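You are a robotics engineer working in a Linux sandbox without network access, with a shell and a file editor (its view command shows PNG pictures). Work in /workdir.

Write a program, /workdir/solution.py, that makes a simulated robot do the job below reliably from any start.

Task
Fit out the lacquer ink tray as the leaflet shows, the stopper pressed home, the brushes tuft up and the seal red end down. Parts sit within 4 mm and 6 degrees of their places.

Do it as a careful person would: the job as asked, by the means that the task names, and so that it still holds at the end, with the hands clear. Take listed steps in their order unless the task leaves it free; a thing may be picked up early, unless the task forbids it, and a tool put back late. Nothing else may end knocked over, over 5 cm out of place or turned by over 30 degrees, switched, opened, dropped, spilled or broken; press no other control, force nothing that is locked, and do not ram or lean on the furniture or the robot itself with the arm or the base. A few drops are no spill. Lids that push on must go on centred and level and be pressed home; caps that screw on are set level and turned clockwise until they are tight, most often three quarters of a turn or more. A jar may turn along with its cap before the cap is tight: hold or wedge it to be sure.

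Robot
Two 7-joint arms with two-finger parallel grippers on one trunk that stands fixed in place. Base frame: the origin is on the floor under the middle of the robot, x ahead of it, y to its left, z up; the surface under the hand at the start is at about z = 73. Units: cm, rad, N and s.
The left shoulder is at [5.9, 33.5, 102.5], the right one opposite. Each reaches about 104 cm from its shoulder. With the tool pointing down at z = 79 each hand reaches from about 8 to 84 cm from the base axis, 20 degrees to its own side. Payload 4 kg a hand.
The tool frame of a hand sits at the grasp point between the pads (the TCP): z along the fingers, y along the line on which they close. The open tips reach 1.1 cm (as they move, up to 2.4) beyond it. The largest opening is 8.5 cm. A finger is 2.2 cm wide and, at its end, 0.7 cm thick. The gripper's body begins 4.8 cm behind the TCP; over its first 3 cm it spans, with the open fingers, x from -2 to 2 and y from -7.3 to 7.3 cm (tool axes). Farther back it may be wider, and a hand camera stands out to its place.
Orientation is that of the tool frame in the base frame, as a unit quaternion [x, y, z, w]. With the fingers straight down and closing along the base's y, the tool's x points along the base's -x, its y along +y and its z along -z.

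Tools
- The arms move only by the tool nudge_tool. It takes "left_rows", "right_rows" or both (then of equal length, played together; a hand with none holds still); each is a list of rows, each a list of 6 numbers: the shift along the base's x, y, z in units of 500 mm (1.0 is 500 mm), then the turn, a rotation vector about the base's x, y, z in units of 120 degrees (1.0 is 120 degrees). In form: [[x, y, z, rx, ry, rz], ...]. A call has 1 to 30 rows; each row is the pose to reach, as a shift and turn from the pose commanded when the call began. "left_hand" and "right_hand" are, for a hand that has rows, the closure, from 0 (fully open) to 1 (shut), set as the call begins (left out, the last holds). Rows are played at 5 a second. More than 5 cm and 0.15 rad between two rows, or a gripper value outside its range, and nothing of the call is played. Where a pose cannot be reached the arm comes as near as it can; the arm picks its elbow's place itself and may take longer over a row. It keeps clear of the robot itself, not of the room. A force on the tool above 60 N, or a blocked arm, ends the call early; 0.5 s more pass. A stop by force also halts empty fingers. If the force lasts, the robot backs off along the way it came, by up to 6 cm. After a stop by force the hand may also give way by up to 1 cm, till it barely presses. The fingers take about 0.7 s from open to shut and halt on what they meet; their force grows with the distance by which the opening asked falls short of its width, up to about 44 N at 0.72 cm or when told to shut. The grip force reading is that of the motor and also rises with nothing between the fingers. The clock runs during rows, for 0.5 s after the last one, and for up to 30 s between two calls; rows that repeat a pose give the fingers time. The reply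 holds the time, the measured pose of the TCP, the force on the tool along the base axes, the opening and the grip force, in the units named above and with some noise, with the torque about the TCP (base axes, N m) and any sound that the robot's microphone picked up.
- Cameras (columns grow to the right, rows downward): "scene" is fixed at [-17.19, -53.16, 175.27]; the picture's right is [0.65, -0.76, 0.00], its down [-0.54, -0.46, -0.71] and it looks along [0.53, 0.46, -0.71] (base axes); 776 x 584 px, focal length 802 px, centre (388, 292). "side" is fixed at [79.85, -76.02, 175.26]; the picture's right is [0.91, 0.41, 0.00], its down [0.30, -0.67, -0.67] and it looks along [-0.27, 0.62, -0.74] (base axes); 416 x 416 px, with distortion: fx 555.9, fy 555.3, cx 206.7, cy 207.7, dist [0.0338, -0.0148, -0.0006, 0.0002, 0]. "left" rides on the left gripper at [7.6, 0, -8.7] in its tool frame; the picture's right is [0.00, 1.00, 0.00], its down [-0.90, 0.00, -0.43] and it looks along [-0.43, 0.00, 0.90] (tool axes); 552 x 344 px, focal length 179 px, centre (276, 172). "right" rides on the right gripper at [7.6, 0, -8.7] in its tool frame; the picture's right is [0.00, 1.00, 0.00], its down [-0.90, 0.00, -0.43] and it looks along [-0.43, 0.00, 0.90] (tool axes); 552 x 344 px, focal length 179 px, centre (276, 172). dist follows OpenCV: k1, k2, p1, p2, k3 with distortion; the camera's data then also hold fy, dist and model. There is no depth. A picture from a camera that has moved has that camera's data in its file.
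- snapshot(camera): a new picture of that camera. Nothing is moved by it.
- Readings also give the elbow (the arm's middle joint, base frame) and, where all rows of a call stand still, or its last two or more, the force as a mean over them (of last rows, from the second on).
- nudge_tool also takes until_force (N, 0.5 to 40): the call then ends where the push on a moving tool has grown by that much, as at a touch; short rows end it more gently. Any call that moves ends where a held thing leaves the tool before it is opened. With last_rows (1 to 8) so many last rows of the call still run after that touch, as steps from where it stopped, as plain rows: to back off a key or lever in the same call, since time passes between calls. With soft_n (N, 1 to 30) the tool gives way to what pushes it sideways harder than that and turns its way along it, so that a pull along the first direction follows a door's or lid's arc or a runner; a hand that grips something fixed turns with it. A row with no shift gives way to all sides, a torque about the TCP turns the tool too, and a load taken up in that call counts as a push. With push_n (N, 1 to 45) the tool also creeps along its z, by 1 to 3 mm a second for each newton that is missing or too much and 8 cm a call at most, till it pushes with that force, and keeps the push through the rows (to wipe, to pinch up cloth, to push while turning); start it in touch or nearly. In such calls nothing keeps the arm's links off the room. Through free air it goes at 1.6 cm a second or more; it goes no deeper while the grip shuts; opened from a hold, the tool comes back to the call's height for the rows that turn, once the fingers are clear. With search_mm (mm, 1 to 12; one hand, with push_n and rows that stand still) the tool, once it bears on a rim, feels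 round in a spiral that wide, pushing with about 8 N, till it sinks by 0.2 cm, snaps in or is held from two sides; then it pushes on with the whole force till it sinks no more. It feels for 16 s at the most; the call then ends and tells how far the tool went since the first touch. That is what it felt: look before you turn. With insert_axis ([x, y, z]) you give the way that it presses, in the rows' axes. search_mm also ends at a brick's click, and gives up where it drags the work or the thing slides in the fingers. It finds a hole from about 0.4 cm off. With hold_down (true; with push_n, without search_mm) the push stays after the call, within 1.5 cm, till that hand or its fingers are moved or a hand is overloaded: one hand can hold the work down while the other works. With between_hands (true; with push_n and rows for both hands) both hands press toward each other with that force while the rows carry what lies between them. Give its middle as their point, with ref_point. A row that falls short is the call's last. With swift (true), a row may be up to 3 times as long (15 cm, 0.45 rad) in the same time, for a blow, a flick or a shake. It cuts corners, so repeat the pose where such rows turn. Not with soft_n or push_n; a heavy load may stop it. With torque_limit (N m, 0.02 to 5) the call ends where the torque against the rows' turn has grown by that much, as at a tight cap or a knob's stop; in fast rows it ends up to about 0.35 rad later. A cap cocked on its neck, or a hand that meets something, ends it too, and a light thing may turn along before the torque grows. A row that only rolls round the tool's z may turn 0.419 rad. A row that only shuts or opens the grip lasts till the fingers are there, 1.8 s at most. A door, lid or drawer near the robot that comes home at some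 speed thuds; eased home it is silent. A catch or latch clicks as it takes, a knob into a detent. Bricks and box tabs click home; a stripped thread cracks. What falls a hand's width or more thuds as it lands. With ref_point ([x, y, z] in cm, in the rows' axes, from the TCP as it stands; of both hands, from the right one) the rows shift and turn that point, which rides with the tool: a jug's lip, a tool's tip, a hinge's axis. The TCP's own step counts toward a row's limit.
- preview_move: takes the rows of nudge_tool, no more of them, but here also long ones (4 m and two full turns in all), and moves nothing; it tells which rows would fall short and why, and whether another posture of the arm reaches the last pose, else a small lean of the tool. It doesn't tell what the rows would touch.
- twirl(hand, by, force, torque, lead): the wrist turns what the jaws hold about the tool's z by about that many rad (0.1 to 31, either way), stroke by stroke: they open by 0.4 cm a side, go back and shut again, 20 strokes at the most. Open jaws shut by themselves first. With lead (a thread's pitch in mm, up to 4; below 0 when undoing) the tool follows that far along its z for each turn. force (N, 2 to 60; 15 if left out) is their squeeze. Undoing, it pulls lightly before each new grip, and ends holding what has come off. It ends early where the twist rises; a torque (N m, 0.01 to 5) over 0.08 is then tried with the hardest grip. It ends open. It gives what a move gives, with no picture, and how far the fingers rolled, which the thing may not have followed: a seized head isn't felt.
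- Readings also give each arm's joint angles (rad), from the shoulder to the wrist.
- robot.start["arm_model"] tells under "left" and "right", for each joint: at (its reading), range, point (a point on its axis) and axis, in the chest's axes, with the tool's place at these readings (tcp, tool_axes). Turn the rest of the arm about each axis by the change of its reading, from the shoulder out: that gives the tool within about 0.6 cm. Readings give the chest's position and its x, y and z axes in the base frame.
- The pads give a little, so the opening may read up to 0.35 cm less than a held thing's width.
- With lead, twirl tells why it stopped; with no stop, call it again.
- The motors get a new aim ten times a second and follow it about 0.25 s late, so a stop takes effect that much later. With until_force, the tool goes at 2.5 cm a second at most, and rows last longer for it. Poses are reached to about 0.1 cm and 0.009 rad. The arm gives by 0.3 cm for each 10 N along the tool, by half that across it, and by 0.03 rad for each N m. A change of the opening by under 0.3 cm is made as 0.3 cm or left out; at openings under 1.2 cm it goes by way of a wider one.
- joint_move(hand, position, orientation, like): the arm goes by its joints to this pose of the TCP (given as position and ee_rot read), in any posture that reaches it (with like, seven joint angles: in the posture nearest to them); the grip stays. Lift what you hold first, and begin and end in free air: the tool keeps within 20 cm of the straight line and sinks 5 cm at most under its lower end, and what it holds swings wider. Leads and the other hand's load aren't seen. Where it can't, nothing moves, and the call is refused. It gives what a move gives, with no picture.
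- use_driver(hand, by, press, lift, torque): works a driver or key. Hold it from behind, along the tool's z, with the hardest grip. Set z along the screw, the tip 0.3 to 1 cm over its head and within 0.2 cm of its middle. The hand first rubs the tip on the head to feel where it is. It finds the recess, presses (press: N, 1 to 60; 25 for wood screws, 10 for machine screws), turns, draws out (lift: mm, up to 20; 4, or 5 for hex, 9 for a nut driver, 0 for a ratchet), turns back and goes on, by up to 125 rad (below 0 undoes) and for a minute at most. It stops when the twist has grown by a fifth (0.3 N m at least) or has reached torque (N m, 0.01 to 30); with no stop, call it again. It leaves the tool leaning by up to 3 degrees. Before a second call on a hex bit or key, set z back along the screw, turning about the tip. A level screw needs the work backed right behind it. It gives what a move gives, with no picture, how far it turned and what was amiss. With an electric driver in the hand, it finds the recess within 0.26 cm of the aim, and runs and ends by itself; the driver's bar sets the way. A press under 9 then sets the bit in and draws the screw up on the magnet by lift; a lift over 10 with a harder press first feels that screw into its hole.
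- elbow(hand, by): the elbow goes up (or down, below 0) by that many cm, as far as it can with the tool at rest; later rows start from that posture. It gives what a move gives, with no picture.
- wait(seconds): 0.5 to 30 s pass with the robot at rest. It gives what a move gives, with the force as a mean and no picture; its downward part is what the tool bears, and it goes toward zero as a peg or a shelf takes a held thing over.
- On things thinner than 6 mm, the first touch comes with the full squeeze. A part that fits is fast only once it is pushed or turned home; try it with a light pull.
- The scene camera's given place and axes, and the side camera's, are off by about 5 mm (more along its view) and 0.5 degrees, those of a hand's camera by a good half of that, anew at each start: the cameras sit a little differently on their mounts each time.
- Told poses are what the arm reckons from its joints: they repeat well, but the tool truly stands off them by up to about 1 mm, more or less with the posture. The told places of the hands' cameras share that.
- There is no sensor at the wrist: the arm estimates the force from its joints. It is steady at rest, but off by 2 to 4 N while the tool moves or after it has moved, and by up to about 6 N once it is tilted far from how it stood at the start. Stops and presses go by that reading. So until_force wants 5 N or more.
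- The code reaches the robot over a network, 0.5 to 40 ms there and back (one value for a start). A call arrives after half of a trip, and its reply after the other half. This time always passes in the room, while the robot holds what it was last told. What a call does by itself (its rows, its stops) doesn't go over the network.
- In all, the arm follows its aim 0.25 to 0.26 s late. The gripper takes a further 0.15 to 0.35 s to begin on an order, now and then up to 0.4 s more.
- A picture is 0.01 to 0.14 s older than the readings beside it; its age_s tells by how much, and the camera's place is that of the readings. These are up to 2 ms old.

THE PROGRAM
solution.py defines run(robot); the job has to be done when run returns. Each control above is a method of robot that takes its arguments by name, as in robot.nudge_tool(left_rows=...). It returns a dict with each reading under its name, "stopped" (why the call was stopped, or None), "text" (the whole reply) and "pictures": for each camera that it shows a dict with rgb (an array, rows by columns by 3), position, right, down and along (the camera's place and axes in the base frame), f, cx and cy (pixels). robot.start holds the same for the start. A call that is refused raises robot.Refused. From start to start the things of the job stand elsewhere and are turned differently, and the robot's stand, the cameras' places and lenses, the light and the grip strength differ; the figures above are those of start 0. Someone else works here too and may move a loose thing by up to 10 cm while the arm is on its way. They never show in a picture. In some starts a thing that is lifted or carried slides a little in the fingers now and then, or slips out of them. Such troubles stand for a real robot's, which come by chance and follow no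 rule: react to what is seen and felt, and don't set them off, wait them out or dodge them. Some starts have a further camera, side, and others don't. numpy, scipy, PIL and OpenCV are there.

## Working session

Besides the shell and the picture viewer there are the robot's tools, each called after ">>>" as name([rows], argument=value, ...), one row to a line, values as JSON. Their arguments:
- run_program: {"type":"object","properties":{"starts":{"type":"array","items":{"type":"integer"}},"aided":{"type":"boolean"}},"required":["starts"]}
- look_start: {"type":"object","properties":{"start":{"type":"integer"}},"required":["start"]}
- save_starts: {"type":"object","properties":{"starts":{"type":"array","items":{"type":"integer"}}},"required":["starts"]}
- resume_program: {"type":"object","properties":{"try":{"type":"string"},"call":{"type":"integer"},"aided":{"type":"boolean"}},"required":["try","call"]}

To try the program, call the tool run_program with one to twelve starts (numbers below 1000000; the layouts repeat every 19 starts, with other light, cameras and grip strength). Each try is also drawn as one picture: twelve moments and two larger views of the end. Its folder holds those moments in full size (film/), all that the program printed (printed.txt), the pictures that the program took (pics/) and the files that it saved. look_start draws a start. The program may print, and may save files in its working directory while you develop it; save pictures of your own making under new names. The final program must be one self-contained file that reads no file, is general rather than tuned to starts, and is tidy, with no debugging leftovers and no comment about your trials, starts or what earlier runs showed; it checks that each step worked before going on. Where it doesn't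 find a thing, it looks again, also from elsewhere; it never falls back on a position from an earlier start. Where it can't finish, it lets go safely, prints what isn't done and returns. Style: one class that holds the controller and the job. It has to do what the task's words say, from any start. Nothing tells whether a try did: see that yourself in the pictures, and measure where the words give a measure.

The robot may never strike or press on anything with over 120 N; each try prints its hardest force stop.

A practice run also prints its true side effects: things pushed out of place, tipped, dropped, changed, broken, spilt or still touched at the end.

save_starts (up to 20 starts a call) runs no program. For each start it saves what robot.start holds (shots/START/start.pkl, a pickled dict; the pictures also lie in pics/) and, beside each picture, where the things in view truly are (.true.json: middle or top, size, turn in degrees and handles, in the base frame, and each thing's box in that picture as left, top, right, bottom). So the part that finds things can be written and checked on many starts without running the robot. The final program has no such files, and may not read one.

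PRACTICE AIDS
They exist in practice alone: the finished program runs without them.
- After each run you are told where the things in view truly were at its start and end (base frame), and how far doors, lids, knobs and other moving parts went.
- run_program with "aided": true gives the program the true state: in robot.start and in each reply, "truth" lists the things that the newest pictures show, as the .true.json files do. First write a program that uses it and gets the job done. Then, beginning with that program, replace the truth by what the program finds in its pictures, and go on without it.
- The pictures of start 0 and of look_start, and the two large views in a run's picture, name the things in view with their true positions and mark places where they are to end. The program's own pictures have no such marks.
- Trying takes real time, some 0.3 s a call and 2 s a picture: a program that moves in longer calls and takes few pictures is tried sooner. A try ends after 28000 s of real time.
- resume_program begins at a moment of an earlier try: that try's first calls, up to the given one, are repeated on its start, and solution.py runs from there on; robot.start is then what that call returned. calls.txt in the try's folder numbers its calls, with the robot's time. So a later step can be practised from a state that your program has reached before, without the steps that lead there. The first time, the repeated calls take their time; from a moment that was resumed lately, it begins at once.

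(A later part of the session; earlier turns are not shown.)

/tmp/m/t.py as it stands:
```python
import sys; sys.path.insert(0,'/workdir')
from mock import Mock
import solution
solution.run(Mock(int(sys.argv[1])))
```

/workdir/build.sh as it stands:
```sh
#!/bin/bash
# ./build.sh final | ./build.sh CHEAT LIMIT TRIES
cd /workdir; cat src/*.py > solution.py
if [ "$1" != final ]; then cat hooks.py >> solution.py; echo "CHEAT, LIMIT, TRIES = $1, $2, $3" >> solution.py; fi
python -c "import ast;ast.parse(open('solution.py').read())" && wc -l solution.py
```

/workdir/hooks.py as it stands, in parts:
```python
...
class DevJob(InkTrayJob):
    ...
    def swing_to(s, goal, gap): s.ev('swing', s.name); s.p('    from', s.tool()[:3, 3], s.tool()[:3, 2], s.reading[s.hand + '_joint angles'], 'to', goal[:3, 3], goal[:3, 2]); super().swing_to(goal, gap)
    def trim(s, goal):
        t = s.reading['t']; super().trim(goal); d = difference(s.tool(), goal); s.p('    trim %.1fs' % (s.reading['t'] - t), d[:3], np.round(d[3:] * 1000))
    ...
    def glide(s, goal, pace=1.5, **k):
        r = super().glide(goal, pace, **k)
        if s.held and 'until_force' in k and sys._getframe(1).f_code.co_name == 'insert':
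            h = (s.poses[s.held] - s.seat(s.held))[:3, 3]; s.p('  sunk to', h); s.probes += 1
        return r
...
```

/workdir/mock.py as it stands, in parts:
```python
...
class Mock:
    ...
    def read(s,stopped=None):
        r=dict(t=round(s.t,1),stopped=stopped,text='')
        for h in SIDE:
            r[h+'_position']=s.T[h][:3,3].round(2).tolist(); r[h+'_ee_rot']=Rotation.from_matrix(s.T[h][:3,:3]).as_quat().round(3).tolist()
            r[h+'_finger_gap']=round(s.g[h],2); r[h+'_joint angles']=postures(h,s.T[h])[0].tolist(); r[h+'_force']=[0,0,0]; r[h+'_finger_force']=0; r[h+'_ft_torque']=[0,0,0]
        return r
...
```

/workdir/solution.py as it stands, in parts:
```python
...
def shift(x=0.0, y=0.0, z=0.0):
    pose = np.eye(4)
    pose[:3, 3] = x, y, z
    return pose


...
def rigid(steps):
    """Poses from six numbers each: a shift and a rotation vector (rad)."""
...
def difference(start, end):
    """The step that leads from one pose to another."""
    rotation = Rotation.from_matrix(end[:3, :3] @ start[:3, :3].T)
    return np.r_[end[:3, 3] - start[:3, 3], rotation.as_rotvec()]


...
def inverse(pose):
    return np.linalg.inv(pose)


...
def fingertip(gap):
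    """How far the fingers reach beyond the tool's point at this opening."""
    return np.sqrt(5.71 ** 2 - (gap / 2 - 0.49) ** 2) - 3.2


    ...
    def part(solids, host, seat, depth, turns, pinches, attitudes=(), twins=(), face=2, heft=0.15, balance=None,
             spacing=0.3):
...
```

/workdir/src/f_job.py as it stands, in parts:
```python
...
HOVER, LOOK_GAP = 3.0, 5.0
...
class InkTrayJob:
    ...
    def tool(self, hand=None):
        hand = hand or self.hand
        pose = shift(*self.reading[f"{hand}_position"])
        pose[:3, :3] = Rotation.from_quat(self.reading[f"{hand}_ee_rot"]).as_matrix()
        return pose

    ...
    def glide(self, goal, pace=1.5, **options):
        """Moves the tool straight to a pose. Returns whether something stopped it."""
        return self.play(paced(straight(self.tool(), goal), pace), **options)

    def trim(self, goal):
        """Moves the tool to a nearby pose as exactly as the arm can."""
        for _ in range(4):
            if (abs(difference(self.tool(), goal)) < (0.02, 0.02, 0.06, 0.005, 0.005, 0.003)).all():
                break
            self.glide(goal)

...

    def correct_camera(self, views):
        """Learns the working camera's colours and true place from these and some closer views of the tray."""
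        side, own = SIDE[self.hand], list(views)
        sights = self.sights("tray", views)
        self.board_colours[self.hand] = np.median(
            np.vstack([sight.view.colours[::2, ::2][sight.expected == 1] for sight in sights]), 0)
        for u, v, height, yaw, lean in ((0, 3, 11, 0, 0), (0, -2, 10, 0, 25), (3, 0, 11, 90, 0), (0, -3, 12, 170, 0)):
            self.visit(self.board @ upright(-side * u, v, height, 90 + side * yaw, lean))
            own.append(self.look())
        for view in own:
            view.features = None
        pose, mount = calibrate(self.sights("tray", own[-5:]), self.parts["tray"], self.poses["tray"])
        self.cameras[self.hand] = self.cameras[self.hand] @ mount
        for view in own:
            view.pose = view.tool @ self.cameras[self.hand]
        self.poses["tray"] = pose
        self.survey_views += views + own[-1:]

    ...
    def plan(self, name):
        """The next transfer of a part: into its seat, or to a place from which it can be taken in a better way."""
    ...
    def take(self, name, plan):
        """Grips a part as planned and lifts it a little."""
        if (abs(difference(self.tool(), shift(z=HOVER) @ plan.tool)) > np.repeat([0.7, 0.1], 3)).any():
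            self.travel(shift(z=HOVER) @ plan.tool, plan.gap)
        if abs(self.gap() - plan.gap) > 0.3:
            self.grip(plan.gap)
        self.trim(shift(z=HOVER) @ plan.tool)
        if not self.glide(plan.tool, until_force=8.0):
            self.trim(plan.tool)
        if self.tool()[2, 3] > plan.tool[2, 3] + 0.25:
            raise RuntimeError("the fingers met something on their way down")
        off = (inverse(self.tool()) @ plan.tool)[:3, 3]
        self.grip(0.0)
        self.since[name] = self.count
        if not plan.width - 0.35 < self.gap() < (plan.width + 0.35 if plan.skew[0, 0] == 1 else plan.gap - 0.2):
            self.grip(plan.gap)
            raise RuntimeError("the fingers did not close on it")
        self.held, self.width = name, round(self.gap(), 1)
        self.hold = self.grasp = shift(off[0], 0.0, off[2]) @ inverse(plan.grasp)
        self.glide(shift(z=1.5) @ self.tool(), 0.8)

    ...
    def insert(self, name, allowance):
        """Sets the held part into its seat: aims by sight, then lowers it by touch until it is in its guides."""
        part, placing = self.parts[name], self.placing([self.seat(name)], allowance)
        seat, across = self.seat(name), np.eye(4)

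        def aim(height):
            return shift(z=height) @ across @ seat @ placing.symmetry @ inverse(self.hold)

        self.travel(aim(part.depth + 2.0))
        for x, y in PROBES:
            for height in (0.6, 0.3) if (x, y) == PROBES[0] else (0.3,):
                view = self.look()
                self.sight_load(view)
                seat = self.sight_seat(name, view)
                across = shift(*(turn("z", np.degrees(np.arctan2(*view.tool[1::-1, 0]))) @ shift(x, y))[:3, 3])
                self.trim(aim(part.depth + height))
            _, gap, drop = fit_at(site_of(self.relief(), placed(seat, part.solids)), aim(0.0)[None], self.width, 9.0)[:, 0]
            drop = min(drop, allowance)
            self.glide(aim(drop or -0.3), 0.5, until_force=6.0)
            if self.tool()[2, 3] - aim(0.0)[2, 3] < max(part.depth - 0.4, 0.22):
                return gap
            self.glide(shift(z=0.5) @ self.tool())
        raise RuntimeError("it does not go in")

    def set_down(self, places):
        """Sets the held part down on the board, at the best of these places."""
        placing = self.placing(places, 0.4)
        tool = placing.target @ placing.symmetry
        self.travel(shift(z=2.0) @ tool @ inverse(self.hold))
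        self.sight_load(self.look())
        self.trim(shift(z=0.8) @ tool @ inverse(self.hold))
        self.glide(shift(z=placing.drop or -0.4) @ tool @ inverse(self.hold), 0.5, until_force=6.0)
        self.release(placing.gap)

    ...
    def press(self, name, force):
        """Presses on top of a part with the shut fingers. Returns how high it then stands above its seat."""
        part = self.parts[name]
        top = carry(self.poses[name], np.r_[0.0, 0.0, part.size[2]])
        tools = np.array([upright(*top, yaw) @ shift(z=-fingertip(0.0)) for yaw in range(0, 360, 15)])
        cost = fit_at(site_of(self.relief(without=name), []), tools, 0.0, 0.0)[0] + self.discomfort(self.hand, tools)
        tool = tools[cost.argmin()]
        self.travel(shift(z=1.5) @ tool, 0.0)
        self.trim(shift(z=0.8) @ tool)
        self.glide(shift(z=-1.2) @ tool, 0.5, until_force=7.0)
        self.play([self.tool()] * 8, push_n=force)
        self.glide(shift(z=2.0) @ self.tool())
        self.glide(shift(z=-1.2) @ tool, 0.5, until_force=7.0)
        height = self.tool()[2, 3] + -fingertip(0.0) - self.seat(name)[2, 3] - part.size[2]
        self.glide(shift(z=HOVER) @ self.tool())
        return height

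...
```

```bash
cd /workdir; cut -c1-200 runs/010_start20/log.txt | head -120
```

```text
    0   look 0 find_tray l
    0   look 1 find_tray r
    0 find tray 2 q 0.71 err [-0.2  -0.1   0.05] yaw -0.1 tilt 0.0/0
    4     travel r [ 38. -45. 102.] [ 0.  0. -1.] miss [0.06 0.1  0.04] [ 2. -1. -0.] q [-1.07  0.19 -0.83  1.8   0.15  1.21  2.64] [0.28 1.24 2.49] c 0.0
    6     travel l [45.87 29.9  97.9 ] [ 0.  0. -1.] miss [ 0.04 -0.03  0.  ] [ 2. -2. -2.] q [-0.21  0.31 -0.37  1.74  0.12  1.12  2.94] [0.47 1.21 2.6 ] c 0.0
    6   look 2 overlook l
    8     travel l [60.87 29.87 97.9 ] [ 0.  0. -1.] miss [-0.05  0.04  0.06] [-2. -4.  6.] q [-0.1   0.65 -0.3   1.19  0.19  1.34  2.79] [0.48 1.4  2.58] c 0.0
    8   look 3 overlook l
   10     travel l [60.83 13.87 97.9 ] [ 0.  0. -1.] miss [ 0.09  0.04 -0.07] [-2.  2. -8.] q [ 0.18  0.73 -0.33  1.04  0.22  1.4   2.66] [0.32 1.42 2.61] c 0.0
   10   look 4 overlook l
   12     travel l [45.82 11.9  97.9 ] [ 0.  0. -1.] miss [-0.01 -0.05  0.04] [ 0.  4. -0.] q [ 0.23  0.42 -0.37  1.58  0.16  1.17  2.51] [0.32 1.21 2.36] c 0.0
   12   look 5 overlook l
   14     travel l [48.8   1.89 84.9 ] [ 0.  0. -1.] miss [-0.05  0.01 -0.04] [-2.  2.  8.] q [ 0.43  0.74 -0.33  1.48  0.27  0.96  2.31] [0.41 1.   2.2 ] c 0.0
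   14   look 6 correct_camera l
   16     travel l [43.8   1.91 83.9 ] [ 0.42 -0.   -0.91] miss [ 0.04 -0.05 -0.05] [ 5. -5.  1.] q [1.02 0.56 0.18 2.   0.66 0.38 1.67] [1.09 0.58 1.3 ] c 0.1
   16   look 7 correct_camera l
   19     travel l [45.81  4.9  84.9 ] [ 0.  0. -1.] miss [-0.05  0.05  0.03] [ 1. -1. -1.] q [ 0.72  0.64  0.17  1.65 -0.14  0.87  1.08] [0.43 0.92 0.6 ] c 0.0
   19   look 8 correct_camera l
   23     travel l [42.8   1.91 85.9 ] [ 0.  0. -1.] miss [ 0.03 -0.01  0.07] [ 2. -4. -3.] q [ 1.06  0.66  0.57  1.68 -0.43  0.94 -0.15] [ 0.42  0.93 -0.88] c 0.0
   23   look 9 correct_camera l
   23 cal left [-0.13  0.16  0.44 -0.14  0.15 -0.  ] err [ 0.1  -0.11 -0.03] yaw -0.1 tilt 0.0/0
   28     travel l [ 38.  45. 102.] [ 0.  0. -1.] miss [-0.03  0.   -0.01] [ 4. -0.  3.] q [ 0.78  0.31  1.47  1.85 -0.33  1.28 -1.31] [ 0.28  1.24 -2.05] c 0.0
   30     travel r [ 45.73 -26.1   97.9 ] [ 0.  0. -1.] miss [-0.01 -0.07  0.01] [2. 2. 2.] q [-0.51  0.46 -0.98  1.71  0.41  1.19  2.55] [0.32 1.16 2.65] c 0.0
   30   look 10 overlook r
   32     travel r [ 60.73 -26.13  97.9 ] [ 0.  0. -1.] miss [-0.03  0.07 -0.05] [-1. -6. -1.] q [-0.26  0.76 -0.81  1.16  0.52  1.42  2.49] [0.32 1.36 2.62] c 0.0
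   32   look 11 overlook r
   34     travel r [ 60.77 -10.13  97.9 ] [ 0.  0. -1.] miss [ 0.03 -0.    0.03] [-2. -2.  4.] q [ 0.08  0.85 -0.79  0.97  0.56  1.51  2.43] [0.32 1.45 2.56] c 0.0
   34   look 12 overlook r
   36     travel r [45.77 -8.1  97.9 ] [ 0.  0. -1.] miss [ 0.    0.1  -0.05] [-2.  6. -2.] q [ 0.03  0.58 -0.87  1.51  0.46  1.26  2.18] [0.32 1.23 2.3 ] c 0.0
   36   look 13 overlook r
   38     travel r [48.8   1.89 84.9 ] [ 0.  0. -1.] miss [ 0.01 -0.09  0.09] [ 0.  2. -2.] q [ 0.31  0.89 -0.73  1.37  0.62  1.11  2.01] [0.4  1.04 2.17] c 0.0
   38   look 14 correct_camera r
   40     travel r [43.8   1.91 83.9 ] [ 0.42 -0.   -0.91] miss [ 0.02  0.01 -0.05] [-3. -5.  1.] q [ 0.69  0.64 -0.38  1.88  1.05  0.67  1.31] [1.01 0.64 1.34] c 0.1
   40   look 15 correct_camera r
   44     travel r [45.79 -1.1  84.9 ] [ 0.  0. -1.] miss [ 0.02 -0.03 -0.02] [-0. -3.  3.] q [ 0.48  0.7  -0.32  1.55  0.26  0.93  0.68] [0.42 0.96 0.56] c 0.0
   44   look 16 correct_camera r
   47     travel r [42.8   1.91 85.9 ] [ 0.  0. -1.] miss [-0.03  0.01  0.03] [ 0. -2. -2.] q [ 0.78  0.66  0.04  1.56 -0.04  0.93 -0.55] [ 0.41  0.98 -0.92] c 0.0
   47   look 17 correct_camera r
   47 cal right [-0.02  0.14  0.15 -0.12 -0.01  0.04] err [ 0.02 -0.11 -0.03] yaw -0.1 tilt 0.0/0
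   47 find stand 10 q 0.76 err [-0.02 -0.11  0.05] yaw -0.1 tilt 0.1/0
   47 find inkstone 10 q 0.73 err [ 0.04 -0.11  0.02] yaw -0.1 tilt 0.1/0
   47 find rest 10 q 0.66 err [ 0.08 -0.03 -0.03] yaw -0.7 tilt 0.0/0
   47 find pot 10 q 0.77 err [-0.07 -0.06  0.15] yaw 0.0 tilt 0.0/0
   47 find lid 10 q 0.75 err [-0.06 -0.08  0.07] yaw 0.0 tilt 0.0/0
   47 find dropper 10 q 0.65 err [ 0.01 -0.04  0.06] yaw 141.4 tilt 0.0/0
   47 find seal 10 q 0.60 err [-0.07 -0.07  0.  ] yaw -0.7 tilt 0.0/0
   47 find ink stick 10 q 0.63 err [ 0.12 -0.09  0.04] yaw 179.7 tilt 0.0/0
   47 find bamboo brush 10 q 0.63 err [-0.02 -0.09  0.07] yaw 0.0 tilt 0.0/0
   47 find black brush 10 q 0.58 err [-0.05 -0.07  0.2 ] yaw 0.0 tilt 0.1/0
   47 find red brush 10 q 0.61 err [-0.03 -0.09  0.06] yaw 0.0 tilt 0.0/0
   47 find long divider 10 q 0.77 err [-0.   -0.05  0.71] yaw 1.0 tilt 16.5/0
   47 find short divider 10 q 0.67 err [-0.04 -0.44  0.48] yaw -0.2 tilt 0.0/0
   47 find stopper 10 q 0.43 err [-0.02 -0.24  0.03] yaw 0.0 tilt 94.0/94
   47 === attempt short divider
   72     travel r [57.36  4.04 79.47] [-0.45  0.45 -0.77] miss [-0.02 -0.03  0.02] [-3. -1. -0.] q [ 0.33  1.27 -0.03  0.68 -0.59  1.54 -1.  ] [-0.29  1.48 -1.11] c 0.0
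   72   look 18 peek r
   72   track short divider True [0.41 0.57 0.5  0.41] err [ 0.01 -0.14 -0.03] yaw -0.2 tilt 0.1/0
   72   resolve short divider True err [ 0.01 -0.14 -0.03] yaw -0.2 tilt 0.1/0
   76     travel r [60.01  1.86 79.56] [ 0. -0. -1.] miss [-0.01  0.07 -0.03] [ 5. -0.  4.] q [ 0.75  1.05  0.45  1.   -0.42  1.17 -1.92] [ 0.38  1.15 -2.35] c 0.0
   76   look 19 approach r
   76   track short divider True [0.76 0.62 0.77 0.76] err [ 0.02 -0.15 -0.05] yaw -0.1 tilt 1.7/0
   76 take short divider right cost 0.9 lean 2 gap 2.2  grasp [-0.    0.    2.84] [ 0.  0. -1.] err [ 0.02 -0.15 -0.05] yaw -0.1 tilt 1.7/0
   79     trim 3.5s [-0.03 -0.04  0.  ] [-3. -4. -5.]
   81      nudge r {'until_force': 8.0} [59.93  1.78 76.62] F [-0.1, -0.7, 0.1] T [0.07, -0.15, 0.14] gap 2.24 0.0  []
   84     trim 3.1s [-0.   -0.03  0.02] [-0.  2.  0.]
   87 !! FAIL short divider it slipped from the fingers
   87      nudge r {} [59.91  1.89 78.35] F [-0.4, -0.7, 0.7] T [0.1, -0.18, -0.24] gap 0.0 38.2 the held thing left the tool; the commanded p []
   87 === attempt short divider
   87 !! search short divider
   90     travel r [60.05  1.56 86.47] [ 0.  0. -1.] miss [-0.05 -0.   -0.03] [-2. -3.  4.] q [ 0.7   0.96  0.34  0.94 -0.29  1.29 -1.46] [ 0.35  1.29 -1.8 ] c 0.0
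   90   look 20 peek r
   96     travel r [59.99  2.14 86.47] [ 0.  0. -1.] miss [ 0.   -0.01 -0.04] [-2.  1. -8.] q [ 0.47  0.98 -0.28  0.91  0.24  1.28  1.14] [0.35 1.3  1.08] c 0.0
   96   look 21 peek r
   96 find short divider 2 q 0.74 err [-0.01 -0.14  0.  ] yaw -0.2 tilt 0.0/0
  101     travel r [61.72  1.48 80.53] [ 0.62 -0.17 -0.77] miss [ 0.03 -0.04  0.03] [-1. -4.  5.] q [0.85 0.92 0.04 1.51 1.08 0.66 1.18] [1.12 0.68 1.15] c 0.3
  101   look 22 peek r
  101   track short divider True [0.58 0.66 0.57 0.58] err [-0.01 -0.16 -0.03] yaw -0.1 tilt 0.0/0
  101   resolve short divider True err [-0.01 -0.16 -0.03] yaw -0.1 tilt 0.0/0
  105     travel r [59.99  1.84 79.56] [ 0. -0. -1.] miss [-0.08  0.04 -0.01] [5. 2. 3.] q [ 0.48  1.04 -0.22  0.99  0.21  1.13  0.88] [0.38 1.15 0.79] c 0.0
  105   look 23 approach r
  105   track short divider True [0.8  0.69 0.82 0.8 ] err [ 0.03 -0.15 -0.05] yaw -0.3 tilt 3.3/0
  105 take short divider right cost 0.8 lean 3 gap 2.2  grasp [-0.    0.    2.84] [ 0.  0. -1.] err [ 0.03 -0.15 -0.05] yaw -0.3 tilt 3.3/0
  108     trim 3.4s [-0.    0.08 -0.04] [ 1. -6.  4.]
  110      nudge r {'until_force': 8.0} [59.93  1.91 76.65] F [-0.5, -1.1, 0.7] T [0.19, -0.16, 0.24] gap 2.21 0.0  []
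  110 !! TIME UP
```

```bash
cd /workdir && cut -c1-170 runs/008_start11/log.txt | head -48; sed -n 40,52p runs/010_start20/calls.txt | cut -c1-200
```

```text
MODE wiggle [41.  -3.  74.9]
move left t 5.7 [55.   -3.   82.91] err [-0.02  0.06  0.01] [0. 3. 3.] F [-0.2, -0.2, -0.4] gap 2.35 0.0 None
move left t 7.1 [55.   -3.   76.91] err [ 0.04  0.04 -0.03] [0. 3. 0.] F [1.3, -0.1, 0.1] gap 2.4 0.0 None
move left t 9.0 [55.   -3.   76.91] err [ 0.04  0.02 -0.02] [0. 3. 0.] F [1.2, -0.2, 0.0] gap 0.6 43.8 None
move left t 10.1 [55.   -3.   80.91] err [-0.02  0.   -0.04] [0. 3. 3.] F [0.8, -0.4, 0.0] gap 0.6 43.3 None
move left t 11.6 [43.5  -0.6  79.91] err [-0.02  0.    0.  ] [0. 3. 0.] F [0.7, -1.0, -0.3] gap 0.6 44.0 None
move left t 13.6 [43.5  -0.6  77.21] err [ 0.01 -0.04  0.28] [0. 3. 0.] F [0.2, -0.2, 2.0] gap 0.6 43.5 stopped in row 6 (left hand): the force on the tool changed by as 
RES wiggle short off (0, 0, 0) first -0.02
move left t 14.7 [43.51 -0.64 79.89] err [0.   0.07 0.04] [0. 0. 0.] F [0.1, 0.8, 0.7] gap 0.6 44.0 None
move left t 15.7 [43.38 -0.6  79.91] err [ 0.01 -0.04  0.06] [ 3. -6.  0.] F [-0.1, -0.7, 0.1] gap 0.6 44.2 None
move left t 17.9 [43.38 -0.6  77.21] err [0.03 0.09 0.27] [ 3. -6.  0.] F [0.4, -1.1, 0.1] gap 0.6 43.8 stopped in row 6 (left hand): the force on the tool changed by as 
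RES wiggle short off (0, 0.12, 0) first -0.03
move left t 19.1 [43.41 -0.51 79.88] err [ 0.   -0.06 -0.02] [0. 0. 0.] F [1.0, -0.5, -0.4] gap 0.6 44.2 None
move left t 20.0 [43.6  -0.75 79.91] err [ 0.02 -0.06 -0.02] [ 0.  3. -2.] F [0.1, -0.8, 0.1] gap 0.6 43.2 None
move left t 21.6 [43.6  -0.75 77.21] err [ 0.01 -0.08  1.4 ] [-8.  3. -2.] F [-0.4, -0.3, 0.0] gap 0.6 43.8 stopped in row 5 (left hand): the force on the tool changed by
0.0, 1.0]]
RES wiggle short off (0.15, -0.1, 0.4) first 1.10 then [ 0.12 -0.34  0.66 -0.32  0.   -0.4 ] in 4.5 s F [-1.3, -0.8, 6.5] None truth [2.7 2.  1. ] 6
move left t 27.2 [43.62 -0.94 80.57] err [-0.04  0.13 -0.29] [4. 1. 1.] F [0.9, -0.5, 1.0] gap 0.6 44.0 None
move left t 28.2 [43.5  -0.6  79.91] err [-0.06  0.1  -0.32] [ 7.  4. -3.] F [0.2, 0.1, 1.4] gap 0.6 43.7 None
move left t 30.1 [43.5  -0.6  77.21] err [-0.08  0.07  0.46] [ 7.  1. -3.] F [1.5, -0.3, 0.4] gap 0.6 43.9 stopped in row 6 (left hand): the force on the tool changed by 
RES wiggle short off (0, 0, -0.8) first 0.16
move left t 31.2 [43.42 -0.53 80.07] err [0.03 0.03 0.03] [1. 1. 0.] F [0.3, -0.4, 0.3] gap 0.6 44.0 None
move left t 32.1 [43.5  -0.6  79.91] err [0.01 0.07 0.02] [-4. -4.  3.] F [0.6, 0.1, 0.0] gap 0.6 44.0 None
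move left t 33.6 [43.5  -0.6  77.21] err [0.04 0.06 1.6 ] [ 1. -1.  1.] F [0.9, 0.4, 1.0] gap 0.6 43.5 stopped in row 5 (left hand): the force on the tool changed by as m
0.0, 1.0]]
RES wiggle short off (0, 0, 0) first 1.30 then [ 0.09  0.02 -0.07 -0.24  0.08  0.16] in 4.6 s F [0.1, 2.1, 4.5] None
move left t 40.3 [43.59 -0.58 77.44] err [-0.04  0.    0.  ] [-0.  3. -0.] F [-0.3, 0.8, -0.7] gap 1.6 0.0 None
move left t 41.6 [43.59 -0.58 86.44] err [-0.09  0.05 -0.31] [-0.  3. -0.] F [0.1, -0.7, 0.7] gap 1.6 0.1 None
RES final short [2.6 2.4 0.3] -90.0 0 tray [0.1 0.1 0. ]
move left t 43.2 [59.   -3.   82.91] err [-0.05  0.05 -0.33] [ 3. -0.  3.] F [1.7, -0.3, 0.6] gap 2.4 0.1 None
move left t 44.5 [59.   -3.   76.91] err [-0.08  0.04 -0.41] [ 3. -0.  3.] F [-0.1, -0.3, 0.3] gap 2.4 0.0 None
move left t 46.5 [59.   -3.   76.91] err [-0.09  0.03 -0.3 ] [ 3. -0.  3.] F [0.2, 0.8, 0.6] gap 0.6 43.4 None
move left t 47.6 [59.   -3.   80.91] err [-0.09  0.04 -0.37] [ 3. -0.  3.] F [1.1, 0.2, 0.1] gap 0.6 42.7 None
move left t 51.1 [41.   -0.6  79.91] err [-0.05  0.03 -0.38] [-2.  0.  2.] F [0.7, 0.2, 1.3] gap 0.6 42.7 None
move left t 52.6 [41.   -0.6  77.21] err [-0.03  0.08  1.32] [-2.  0.  4.] F [0.2, -0.4, 1.0] gap 0.6 43.2 stopped in row 5 (left hand): the force on the tool changed by 
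0.0, 1.0]]
RES wiggle long off (0, 0, 0) first 1.02 then [ 0.01 -0.02  0.39 -0.11 -0.34  0.23] in 4.5 s F [0.4, 0.4, 6.0] None
move left t 58.2 [41.01 -0.62 80.3 ] err [-0.1   0.04 -0.27] [-0.  6. -0.] F [0.6, 0.4, -0.8] gap 0.6 43.4 None
move left t 59.1 [41.   -0.48 79.91] err [-0.05  0.02 -0.31] [ 8.  4. -6.] F [1.0, 0.8, -0.5] gap 0.6 42.9 None
move left t 60.5 [41.   -0.48 77.21] err [-0.05  0.07  1.46] [ 8.  4. -6.] F [0.8, 0.1, 1.3] gap 0.6 42.7 stopped in row 4 (left hand): the force on the tool changed by a
0.0, 1.0]]
RES wiggle long off (0, 0.12, 0) first 1.16 then [-0.04  0.22  0.41  0.23  0.23 -0.23] in 4.5 s F [-0.5, 1.2, 5.0] None truth [0.  2.6 1. ] 0
move left t 66.2 [40.96 -0.38 80.32] err [-0.02 -0.03 -0.21] [-2.  4. -2.] F [-0.7, -0.8, -0.2] gap 0.6 43.5 None
move left t 67.1 [40.85 -0.7  79.91] err [-0.06 -0.03 -0.19] [-4. -4.  1.] F [0.7, -0.9, 0.2] gap 0.6 42.6 None
move left t 68.5 [40.85 -0.7  77.21] err [ 0.   -0.08  1.41] [-4. -4. -1.] F [0.4, -1.6, 0.3] gap 0.6 42.5 stopped in row 5 (left hand): the force on the tool changed by 
0.0, 1.0]]
RES wiggle long off (0.15, -0.1, 0.4) first 1.11 then [-0.13 -0.27  1.12 -0.34 -0.34 -0.46] in 4.6 s F [-0.8, -0.4, 8.0] None truth [0.  2.  1.7] 0
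move left t 74.2 [40.87 -0.87 81.03] err [ 0.    0.12 -0.27] [2. 2. 2.] F [0.6, -0.6, -0.1] gap 0.6 43.5 None
40 75.5 s snapshot
41 76.8 s nudge_tool
42 77.5 s nudge_tool
43 78.2 s nudge_tool
44 79.0 s nudge_tool
45 80.8 s nudge_tool
46 81.8 s nudge_tool
47 82.5 s nudge_tool
48 83.2 s nudge_tool
49 83.9 s nudge_tool
50 85.4 s nudge_tool
51 86.7 s nudge_tool
52 87.1 s nudge_tool
```

```bash
cd /workdir && python - <<'E'
p='src/f_job.py'; s=open(p).read()
s=s.replace('''    def trim(self, goal):
        """Moves the tool to a nearby pose as exactly as the arm can."""
        for _ in range(4):
            if (abs(difference(self.tool(), goal)) < (0.02, 0.02, 0.06, 0.005, 0.005, 0.003)).all():
                break
''','''    def trim(self, goal, slack=0.03):
        """Moves the tool to a nearby pose, to within the slack if the arm can."""
        for _ in range(4):
            if (abs(difference(self.tool(), goal)) < slack * np.array([1.0, 1.0, 2.5, 0.2, 0.2, 0.12])).all():
                break
''')
s=s.replace("        self.trim(shift(z=HOVER) @ plan.tool)\n","        self.trim(shift(z=HOVER) @ plan.tool, 0.12)\n")
s=s.replace("            self.trim(plan.tool)\n","            self.trim(plan.tool, 0.1)\n")
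s=s.replace("        off = (inverse(self.tool()) @ plan.tool)[:3, 3]\n","        off = difference(np.eye(4), inverse(self.tool()) @ plan.tool)\n")
s=s.replace("shift(off[0], 0.0, off[2]) @ inverse(plan.grasp)","rigid(off * (1, 0, 1, 0, 1, 0)) @ inverse(plan.grasp)")
s=s.replace("self.trim(aim(part.depth + height))","self.trim(aim(part.depth + height), height / 10)")
s=s.replace("self.trim(shift(z=0.8) @ tool @ inverse(self.hold))","self.trim(shift(z=0.8) @ tool @ inverse(self.hold), 0.15)")
s=s.replace("self.trim(shift(z=0.8) @ tool)","self.trim(shift(z=0.8) @ tool, 0.08)")
s=s.replace("self.tool()[2, 3] + -fingertip(0.0)","self.tool()[2, 3] - fingertip(0.0)")
open(p,'w').write(s)
p='hooks.py'; s=open(p).read()
a=s.index("    def trim(s, goal):"); b=s.index("    def correct_camera")
s=s[:a]+'''    def trim(s, goal, slack=0.03):
        s.trims = [difference(s.tool(), goal)]; super().trim(goal, slack)
        s.p('    trim', slack, *[' '.join('%d' % x for x in np.round(d * [100, 100, 100, 1000, 1000, 1000])) + ' |' for d in s.trims])
'''+s[b:]
s=s.replace("        r = super().glide(goal, pace, **k)\n","        r = super().glide(goal, pace, **k)\n        if sys._getframe(1).f_code.co_name == 'trim': s.trims.append(difference(s.tool(), goal))\n")
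open(p,'w').write(s)
E
./build.sh True 900 3; cd /tmp/m && cp /workdir/solution.py . && timeout 400 python t.py 18 2>&1 | tail -3; cat events.txt
```

```text
1742 solution.py
The ink tray is fitted out.
0 events, t 417.1
```

>>> run_program(starts=[19,20,21,23,26,31], aided=true)

```text
start 19: the program ran to its end; ended at 763 s after 479 calls; force stops 0; side effects: none; picture: runs/011_start19/film.png
truly, at the start (base frame, cm): short divider middle [65.0, 7.0, 74.6], turned -90.0 degrees; long divider middle [69.0, 7.0, 74.6], turned -90.0 degrees; purple inkstone middle [42.8, 23.3, 75.1], turned 104.0 degrees; ink stick rest middle [54.9, 26.5, 75.1], turned -26.0 degrees; vermilion ink stick middle [68.5, 27.2, 74.6], turned -150.0 degrees; copper water dropper middle [60.9, 38.8, 75.6], turned 118.0 degrees; seal paste pot middle [47.0, -19.0, 75.1], turned 77.0 degrees; blue porcelain lid middle [71.9, -19.2, 74.9], turned -88.0 degrees; walnut brush stand middle [50.0, -8.0, 75.7], turned -90.0 degrees; bamboo writing brush middle [65.0, -10.0, 83.8], turned -90.0 degrees; black writing brush middle [65.0, -16.0, 83.0], turned -90.0 degrees; red writing brush middle [65.0, -22.0, 82.1], turned -90.0 degrees; green stone seal middle [57.2, -21.2, 77.0], turned -158.0 degrees; brass stopper middle [69.3, 38.1, 74.6], turned 3.0 degrees; lacquer ink tray middle [51.0, 7.0, 74.9], turned -90.0 degrees; ink kit board middle [55.0, 7.0, 75.0], turned -90.0 degrees
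truly, at the end (base frame, cm): short divider middle [53.5, 9.2, 75.2], turned -89.0 degrees; long divider middle [51.0, 9.2, 75.2], turned 1.0 degrees; purple inkstone middle [47.9, 5.8, 75.7], turned -89.0 degrees; ink stick rest middle [47.6, 12.3, 75.7], turned -90.0 degrees; vermilion ink stick middle [47.6, 12.4, 77.1], turned -90.0 degrees; copper water dropper middle [56.7, 5.9, 76.2], turned -89.0 degrees; seal paste pot middle [56.7, 12.5, 75.7], turned 107.0 degrees; blue porcelain lid middle [56.7, 12.5, 77.7], turned -42.0 degrees; walnut brush stand middle [51.0, 0.2, 76.3], turned -89.0 degrees; bamboo writing brush middle [57.4, 0.2, 85.0], turned 136.0 degrees; black writing brush middle [53.2, 0.2, 84.1], turned -44.0 degrees; red writing brush middle [48.9, 0.2, 83.2], turned -30.0 degrees; green stone seal middle [44.7, 0.2, 78.5], turned -90.0 degrees; brass stopper middle [49.8, 29.2, 74.6], turned -58.0 degrees; striped cloth middle [56.5, 56.3, 75.7], its own corners [[66.4, 61.1, 74.8], [69.6, 56.6, 74.4], [47.5, 44.5, 73.0], [46.9, 61.4, 73.0]], 29% lying open
Not done: stopper
10 events, t 762.8

start 20: the program ran to its end; ended at 874 s after 497 calls; force stops 0; side effects: none; picture: runs/011_start20/film.png
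truly, at the start (base frame, cm): short divider middle [60.0, 2.0, 74.6], turned -90.0 degrees; long divider middle [64.0, 2.0, 74.6], turned -90.0 degrees; purple inkstone middle [42.5, 18.5, 75.1], turned -90.0 degrees; ink stick rest middle [38.4, 31.5, 75.1], turned 82.0 degrees; vermilion ink stick middle [64.6, 18.1, 74.6], turned -7.0 degrees; copper water dropper middle [57.0, 32.4, 75.6], turned 42.0 degrees; seal paste pot middle [34.9, -21.8, 75.1], turned 76.0 degrees; blue porcelain lid middle [46.3, -23.5, 75.2], turned 115.0 degrees; walnut brush stand middle [45.0, -13.0, 75.7], turned -90.0 degrees; bamboo writing brush middle [60.0, -15.0, 83.8], turned -90.0 degrees; black writing brush middle [60.0, -21.0, 83.0], turned -90.0 degrees; red writing brush middle [60.0, -27.0, 82.1], turned -90.0 degrees; green stone seal middle [60.4, -30.7, 77.0], turned 11.0 degrees; brass stopper middle [50.9, 23.8, 74.6], turned 105.0 degrees; lacquer ink tray middle [46.0, 2.0, 74.9], turned -90.0 degrees; ink kit board middle [50.0, 2.0, 75.0], turned -90.0 degrees
truly, at the end (base frame, cm): short divider middle [48.6, 4.4, 75.2], turned -90.0 degrees; long divider middle [46.1, 4.4, 75.2], turned 0.0 degrees; purple inkstone middle [42.8, 1.2, 75.7], turned -90.0 degrees; ink stick rest middle [43.0, 7.6, 75.7], turned 89.0 degrees; vermilion ink stick middle [43.1, 7.6, 77.1], turned -91.0 degrees; copper water dropper middle [52.2, 0.8, 76.2], turned -93.0 degrees; seal paste pot middle [52.0, 7.7, 75.7], turned 150.0 degrees; blue porcelain lid middle [52.0, 7.7, 77.7], turned 148.0 degrees; walnut brush stand middle [46.1, -4.4, 76.3], turned -90.0 degrees; bamboo writing brush middle [52.8, -4.8, 85.0], turned -75.0 degrees; black writing brush middle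 [50.7, -5.7, 78.6], turned -150.0 degrees; red writing brush middle [43.2, -15.0, 74.3], turned -130.0 degrees; green stone seal middle [39.8, -4.4, 78.5], turned 90.0 degrees; brass stopper middle [52.3, 0.9, 78.4], turned -131.0 degrees; striped cloth middle [51.5, 51.3, 75.7], its own corners [[61.4, 56.1, 74.8], [64.6, 51.6, 74.4], [42.5, 39.5, 73.0], [41.9, 56.4, 73.0]], 29% lying open
Not done: black brush, red brush
22 events, t 874.0

start 21: the program ran to its end; ended at 885 s after 489 calls; force stops 0; side effects: none; picture: runs/011_start21/film.png
truly, at the start (base frame, cm): short divider middle [60.0, 2.0, 74.6], turned -90.0 degrees; long divider middle [57.9, 5.9, 74.6], turned -92.0 degrees; purple inkstone middle [45.9, 16.9, 75.1], turned -73.0 degrees; ink stick rest middle [41.3, 31.7, 75.1], turned 22.0 degrees; vermilion ink stick middle [61.0, 22.1, 75.0], turned 163.0 degrees; copper water dropper middle [51.5, 30.4, 75.6], turned -176.0 degrees; seal paste pot middle [46.7, -19.6, 75.1], turned -6.0 degrees; blue porcelain lid middle [40.7, -29.1, 75.2], turned -32.0 degrees; walnut brush stand middle [45.0, -13.0, 75.7], turned -90.0 degrees; bamboo writing brush middle [60.0, -15.0, 83.8], turned -90.0 degrees; black writing brush middle [60.0, -21.0, 83.0], turned -90.0 degrees; red writing brush middle [60.0, -27.0, 82.1], turned -90.0 degrees; green stone seal middle [65.6, -11.7, 77.0], turned -179.0 degrees; brass stopper middle [62.7, 32.6, 74.6], turned 105.0 degrees; lacquer ink tray middle [46.0, 2.0, 74.9], turned -90.0 degrees; ink kit board middle [50.0, 2.0, 75.0], turned -90.0 degrees
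truly, at the end (base frame, cm): short divider middle [48.5, 4.4, 75.2], turned -90.0 degrees; long divider middle [46.0, 4.4, 75.2], turned 0.0 degrees; purple inkstone middle [42.7, 1.2, 75.7], turned -90.0 degrees; ink stick rest middle [42.9, 7.6, 75.7], turned -91.0 degrees; vermilion ink stick middle [42.8, 7.6, 77.1], turned -91.0 degrees; copper water dropper middle [51.7, 1.1, 76.2], turned -89.0 degrees; seal paste pot middle [51.9, 7.6, 75.7], turned 39.0 degrees; blue porcelain lid middle [51.9, 7.6, 77.7], turned -4.0 degrees; walnut brush stand middle [46.0, -4.4, 76.3], turned -90.0 degrees; bamboo writing brush middle [52.5, -4.4, 85.0], turned -86.0 degrees; black writing brush middle [50.8, -7.6, 78.0], turned -162.0 degrees; red writing brush middle [43.9, -4.3, 83.2], turned -60.0 degrees; green stone seal middle [39.7, -4.4, 78.5], turned 90.0 degrees; brass stopper middle [43.8, 25.0, 74.6], turned -73.0 degrees; striped cloth middle [51.5, 51.3, 75.7], its own corners [[61.4, 56.1, 74.8], [64.6, 51.6, 74.4], [42.5, 39.5, 73.0], [41.9, 56.4, 73.0]], 29% lying open
Not done: stopper, black brush
16 events, t 885.0

start 23: the program ran to its end; ended at 901 s after 559 calls; force stops 0; side effects: ink red is still touched; picture: runs/011_start23/film.png
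truly, at the start (base frame, cm): short divider middle [55.0, -8.0, 74.6], turned -90.0 degrees; long divider middle [60.3, -15.7, 74.6], turned 93.0 degrees; purple inkstone middle [37.5, 8.5, 75.1], turned -90.0 degrees; ink stick rest middle [35.0, 19.6, 75.1], turned -32.0 degrees; vermilion ink stick middle [54.0, 12.1, 74.9], turned -71.0 degrees; copper water dropper middle [50.4, 21.7, 75.6], turned -13.0 degrees; seal paste pot middle [47.6, -39.7, 75.1], turned 82.0 degrees; blue porcelain lid middle [37.9, -40.5, 75.2], turned -95.0 degrees; walnut brush stand middle [40.0, -23.0, 75.7], turned -90.0 degrees; bamboo writing brush middle [55.0, -25.0, 83.8], turned -90.0 degrees; black writing brush middle [55.0, -31.0, 83.0], turned -90.0 degrees; red writing brush middle [55.0, -37.0, 82.1], turned -90.0 degrees; green stone seal middle [32.6, -29.0, 77.0], turned -131.0 degrees; brass stopper middle [50.1, 4.4, 74.6], turned 145.0 degrees; lacquer ink tray middle [41.0, -8.0, 74.9], turned -90.0 degrees; ink kit board middle [45.0, -8.0, 75.0], turned -90.0 degrees
truly, at the end (base frame, cm): short divider middle [43.6, -5.6, 75.2], turned -90.0 degrees; long divider middle [53.6, -11.1, 75.4], turned 61.0 degrees; purple inkstone middle [38.0, -8.7, 75.7], turned -90.0 degrees; ink stick rest middle [37.8, -2.4, 75.7], turned -90.0 degrees; vermilion ink stick middle [37.8, -2.5, 77.1], turned -89.0 degrees; copper water dropper middle [47.1, -8.9, 76.2], turned -88.0 degrees; seal paste pot middle [46.9, -2.2, 75.7], turned 107.0 degrees; blue porcelain lid middle [46.9, -2.2, 77.7], turned -66.0 degrees; walnut brush stand middle [41.3, -14.4, 76.3], turned -90.0 degrees; bamboo writing brush middle [47.6, -14.4, 84.9], turned -88.0 degrees; black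 writing brush middle [37.2, -30.7, 74.4], turned -126.0 degrees; red writing brush middle [55.0, -37.0, 86.1], turned -90.0 degrees; green stone seal middle [32.6, -29.0, 77.0], turned -131.0 degrees; brass stopper middle [47.1, -8.8, 78.4], turned -43.0 degrees; striped cloth middle [46.5, 41.3, 75.7], its own corners [[56.4, 46.1, 74.8], [59.6, 41.6, 74.4], [37.5, 29.5, 73.0], [36.9, 46.4, 73.0]], 29% lying open; ink kit board middle [45.0, -8.0, 75.0], turned -90.0 degrees
25 events, t 901.0

start 26: the program ran to its end; ended at 901 s after 566 calls; force stops 1, the hardest at 60 N; side effects: ink red is still touched; picture: runs/011_start26/film.png
truly, at the start (base frame, cm): short divider middle [66.5, -29.4, 74.6], turned -4.0 degrees; long divider middle [79.0, -8.0, 74.6], turned -90.0 degrees; purple inkstone middle [52.8, 9.5, 75.1], turned -75.0 degrees; ink stick rest middle [51.0, 21.5, 75.1], turned 39.0 degrees; vermilion ink stick middle [73.7, 8.2, 75.2], turned -23.0 degrees; copper water dropper middle [65.1, 6.3, 75.6], turned 156.0 degrees; seal paste pot middle [68.1, -39.9, 75.1], turned 107.0 degrees; blue porcelain lid middle [50.6, -40.2, 75.2], turned 140.0 degrees; walnut brush stand middle [60.0, -23.0, 75.7], turned -90.0 degrees; bamboo writing brush middle [75.0, -25.0, 83.8], turned -90.0 degrees; black writing brush middle [75.0, -31.0, 83.0], turned -90.0 degrees; red writing brush middle [75.0, -37.0, 82.1], turned -90.0 degrees; green stone seal middle [56.7, -34.1, 77.0], turned 12.0 degrees; brass stopper middle [62.8, 15.8, 74.6], turned -62.0 degrees; lacquer ink tray middle [61.0, -8.0, 74.9], turned -90.0 degrees; ink kit board middle [65.0, -8.0, 75.0], turned -90.0 degrees
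truly, at the end (base frame, cm): short divider middle [63.6, -5.7, 75.2], turned -90.0 degrees; long divider middle [61.1, -5.8, 75.2], turned 0.0 degrees; purple inkstone middle [57.9, -9.0, 75.7], turned -90.0 degrees; ink stick rest middle [57.9, -2.6, 75.7], turned -90.0 degrees; vermilion ink stick middle [57.9, -2.5, 77.1], turned -90.0 degrees; copper water dropper middle [67.2, -9.5, 76.2], turned -85.0 degrees; seal paste pot middle [66.9, -2.5, 75.7], turned -177.0 degrees; blue porcelain lid middle [66.9, -2.5, 77.7], turned 155.0 degrees; walnut brush stand middle [61.2, -14.6, 76.3], turned -90.0 degrees; bamboo writing brush middle [68.0, -15.1, 85.0], turned -76.0 degrees; black writing brush middle [70.6, -11.6, 77.0], turned 105.0 degrees; red writing brush middle [59.8, -15.7, 90.5], turned -79.0 degrees; green stone seal middle [56.7, -34.1, 77.0], turned 12.0 degrees; brass stopper middle [67.2, -9.3, 78.5], turned 67.0 degrees; lacquer ink tray middle [61.1, -8.1, 74.9], turned -90.0 degrees; ink kit board middle [65.0, -8.0, 75.0], turned -90.0 degrees
24 events, t 900.5

start 31: the program ran to its end; ended at 903 s after 530 calls; force stops 0; side effects: none; picture: runs/011_start31/film.png
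truly, at the start (base frame, cm): short divider middle [64.7, -22.3, 74.6], turned -98.0 degrees; long divider middle [64.0, 2.0, 74.6], turned -90.0 degrees; purple inkstone middle [35.6, 21.9, 75.1], turned 95.0 degrees; ink stick rest middle [41.0, 32.8, 75.1], turned -66.0 degrees; vermilion ink stick middle [52.5, 19.9, 74.6], turned -19.0 degrees; copper water dropper middle [45.6, 16.2, 75.6], turned -9.0 degrees; seal paste pot middle [38.5, -24.9, 75.1], turned 150.0 degrees; blue porcelain lid middle [47.0, -30.1, 75.2], turned -178.0 degrees; walnut brush stand middle [43.1, -12.0, 75.7], turned -80.0 degrees; bamboo writing brush middle [60.0, -15.0, 83.8], turned -90.0 degrees; black writing brush middle [60.0, -21.0, 83.0], turned -90.0 degrees; red writing brush middle [60.0, -27.0, 82.1], turned -90.0 degrees; green stone seal middle [64.4, -10.0, 77.0], turned -82.0 degrees; brass stopper middle [57.7, 17.0, 74.6], turned -170.0 degrees; lacquer ink tray middle [46.0, 2.0, 74.9], turned -90.0 degrees; ink kit board middle [50.0, 2.0, 75.0], turned -90.0 degrees
truly, at the end (base frame, cm): short divider middle [64.7, -22.3, 74.6], turned -98.0 degrees; long divider middle [46.0, 4.4, 75.2], turned 0.0 degrees; purple inkstone middle [42.8, 1.2, 75.7], turned -90.0 degrees; ink stick rest middle [42.8, 7.6, 75.7], turned -91.0 degrees; vermilion ink stick middle [42.8, 7.7, 77.1], turned -91.0 degrees; copper water dropper middle [51.8, 1.1, 76.2], turned -82.0 degrees; seal paste pot middle [51.8, 7.7, 75.7], turned 120.0 degrees; blue porcelain lid middle [51.8, 7.6, 77.7], turned -132.0 degrees; walnut brush stand middle [46.0, -4.5, 76.3], turned -90.0 degrees; bamboo writing brush middle [52.3, -4.5, 84.9], turned -76.0 degrees; black writing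 brush middle [48.1, -4.5, 84.1], turned -15.0 degrees; red writing brush middle [43.9, -4.5, 83.2], turned -60.0 degrees; green stone seal middle [14.8, -11.2, 5.4], turned -79.0 degrees; brass stopper middle [43.3, 25.5, 74.6], turned -44.0 degrees; striped cloth middle [51.5, 51.3, 75.7], its own corners [[61.4, 56.1, 74.8], [64.6, 51.6, 74.4], [42.5, 39.5, 73.0], [41.9, 56.4, 73.0]], 29% lying open; lacquer ink tray middle [46.0, 2.0, 74.9], turned -90.0 degrees
20 events, t 902.5
```

```bash
cd /workdir; for s in 19 20 21 23 26 31; do echo "== $s"; cut -c1-90 runs/011_start$s/events.txt | sed 's/divider/div/;s/ brush//' | tr '\n' ';'; echo; done
```

```text
== 19
187 FAIL rest it cannot be set down as it is held;314 swing lid;352 search stopper;393 search stopper;537 GAVE UP stopper;539 twin wrong ink stick True;634 swing black;672 unseated black;717 probes red 4;720 unseated red;
== 20
236 search dropper;260 search dropper;283 search dropper;295 FAIL dropper it does not stay in its place;312 search dropper;336 search dropper;485 twin wrong ink stick False;561 search bamboo;616 probes bamboo 2;650 slid black [0.74 0.02 1.79] -42.3;660 unseated black;666 search black;676 search black;735 FAIL black the fingers cannot take it where it lies;753 FAIL black the fingers cannot take it where it lies;767 GAVE UP black;795 slid red [1.95 0.01 1.13] -27.0;805 unseated red;812 search red;830 FAIL red the fingers cannot take it where it lies;845 FAIL red the fingers cannot take it where it lies;847 GAVE UP red;
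== 21
132 twin wrong inkstone True;308 search stopper;371 slid stopper [-0.21 -0.07  0.44] -3.9;449 slid stopper [-0.86  0.12  0.84] -1.6;455 GAVE UP stopper;468 twin wrong ink stick True;532 swing bamboo;539 search bamboo;617 slid black [-0.48 -0.01  1.22] -24.2;625 unseated black;631 search black;656 search black;693 FAIL black the fingers did not close on it;723 search black;794 FAIL black the fingers cannot take it where it lies;806 GAVE UP black;
== 23
0 swing ;100 FAIL short div it slipped from the fingers;101 search short div;156 FAIL long div it slipped from the fingers;158 search long div;173 FAIL long div the fingers cannot take it where it lies;181 FAIL long div the fingers cannot take it where it lies;186 GAVE UP long div;203 slid inkstone [-0.07 -0.01  0.57] 0.6;225 search rest;249 FAIL rest it cannot be set down as it is held;411 search stopper;457 search stopper;612 twin wrong ink stick False;694 probes stand 2;697 unseated stand;768 probes bamboo 4;823 slid black [0.94 0.03 1.88] -40.7;830 probes black 5;832 unseated black;844 search black;853 FAIL black the fingers cannot take it where it lies;868 FAIL black the fingers cannot take it where it lies;881 GAVE UP black;901 TIME UP;
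== 26
0 swing ;339 search stopper;401 slid stopper [ 0.63 -0.   -0.15] 7.9;465 probes stopper 12;465 FAIL stopper it does not go in;470 slid stopper [ 0.06  0.04 -0.92] -6.3;481 search stopper;554 slid stopper [-0.47  0.09  0.8 ] -47.4;561 swing stopper;596 swing stopper;598 FAIL stopper the robot refused a move: it found no way there; nothing mov;600 GAVE UP stopper;603 twin wrong ink stick False;614 twin wrong ink stick False;623 twin wrong ink stick True;747 slid black [0.85 0.06 1.89] -39.9;757 unseated black;768 search black;791 search black;851 slid black [-0.34  0.01  1.37] -6.4;860 unseated black;860 GAVE UP black;896 slid red [0.62 0.03 4.45] -29.1;900 TIME UP;
== 31
79 FAIL short div the fingers cannot take it where it lies;92 FAIL short div the fingers cannot take it where it lies;105 FAIL short div the fingers cannot take it where it lies;115 GAVE UP short div;166 twin wrong inkstone True;352 search stopper;402 FAIL stopper the fingers did not close on it;414 search stopper;447 search stopper;555 GAVE UP stopper;557 twin wrong ink stick True;609 swing bamboo;633 unseated bamboo;736 probes red 4;773 slid seal [ 1.19 -0.06  0.54] -6.0;784 unseated seal;796 search seal;846 search seal;892 search seal;902 TIME UP;
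```

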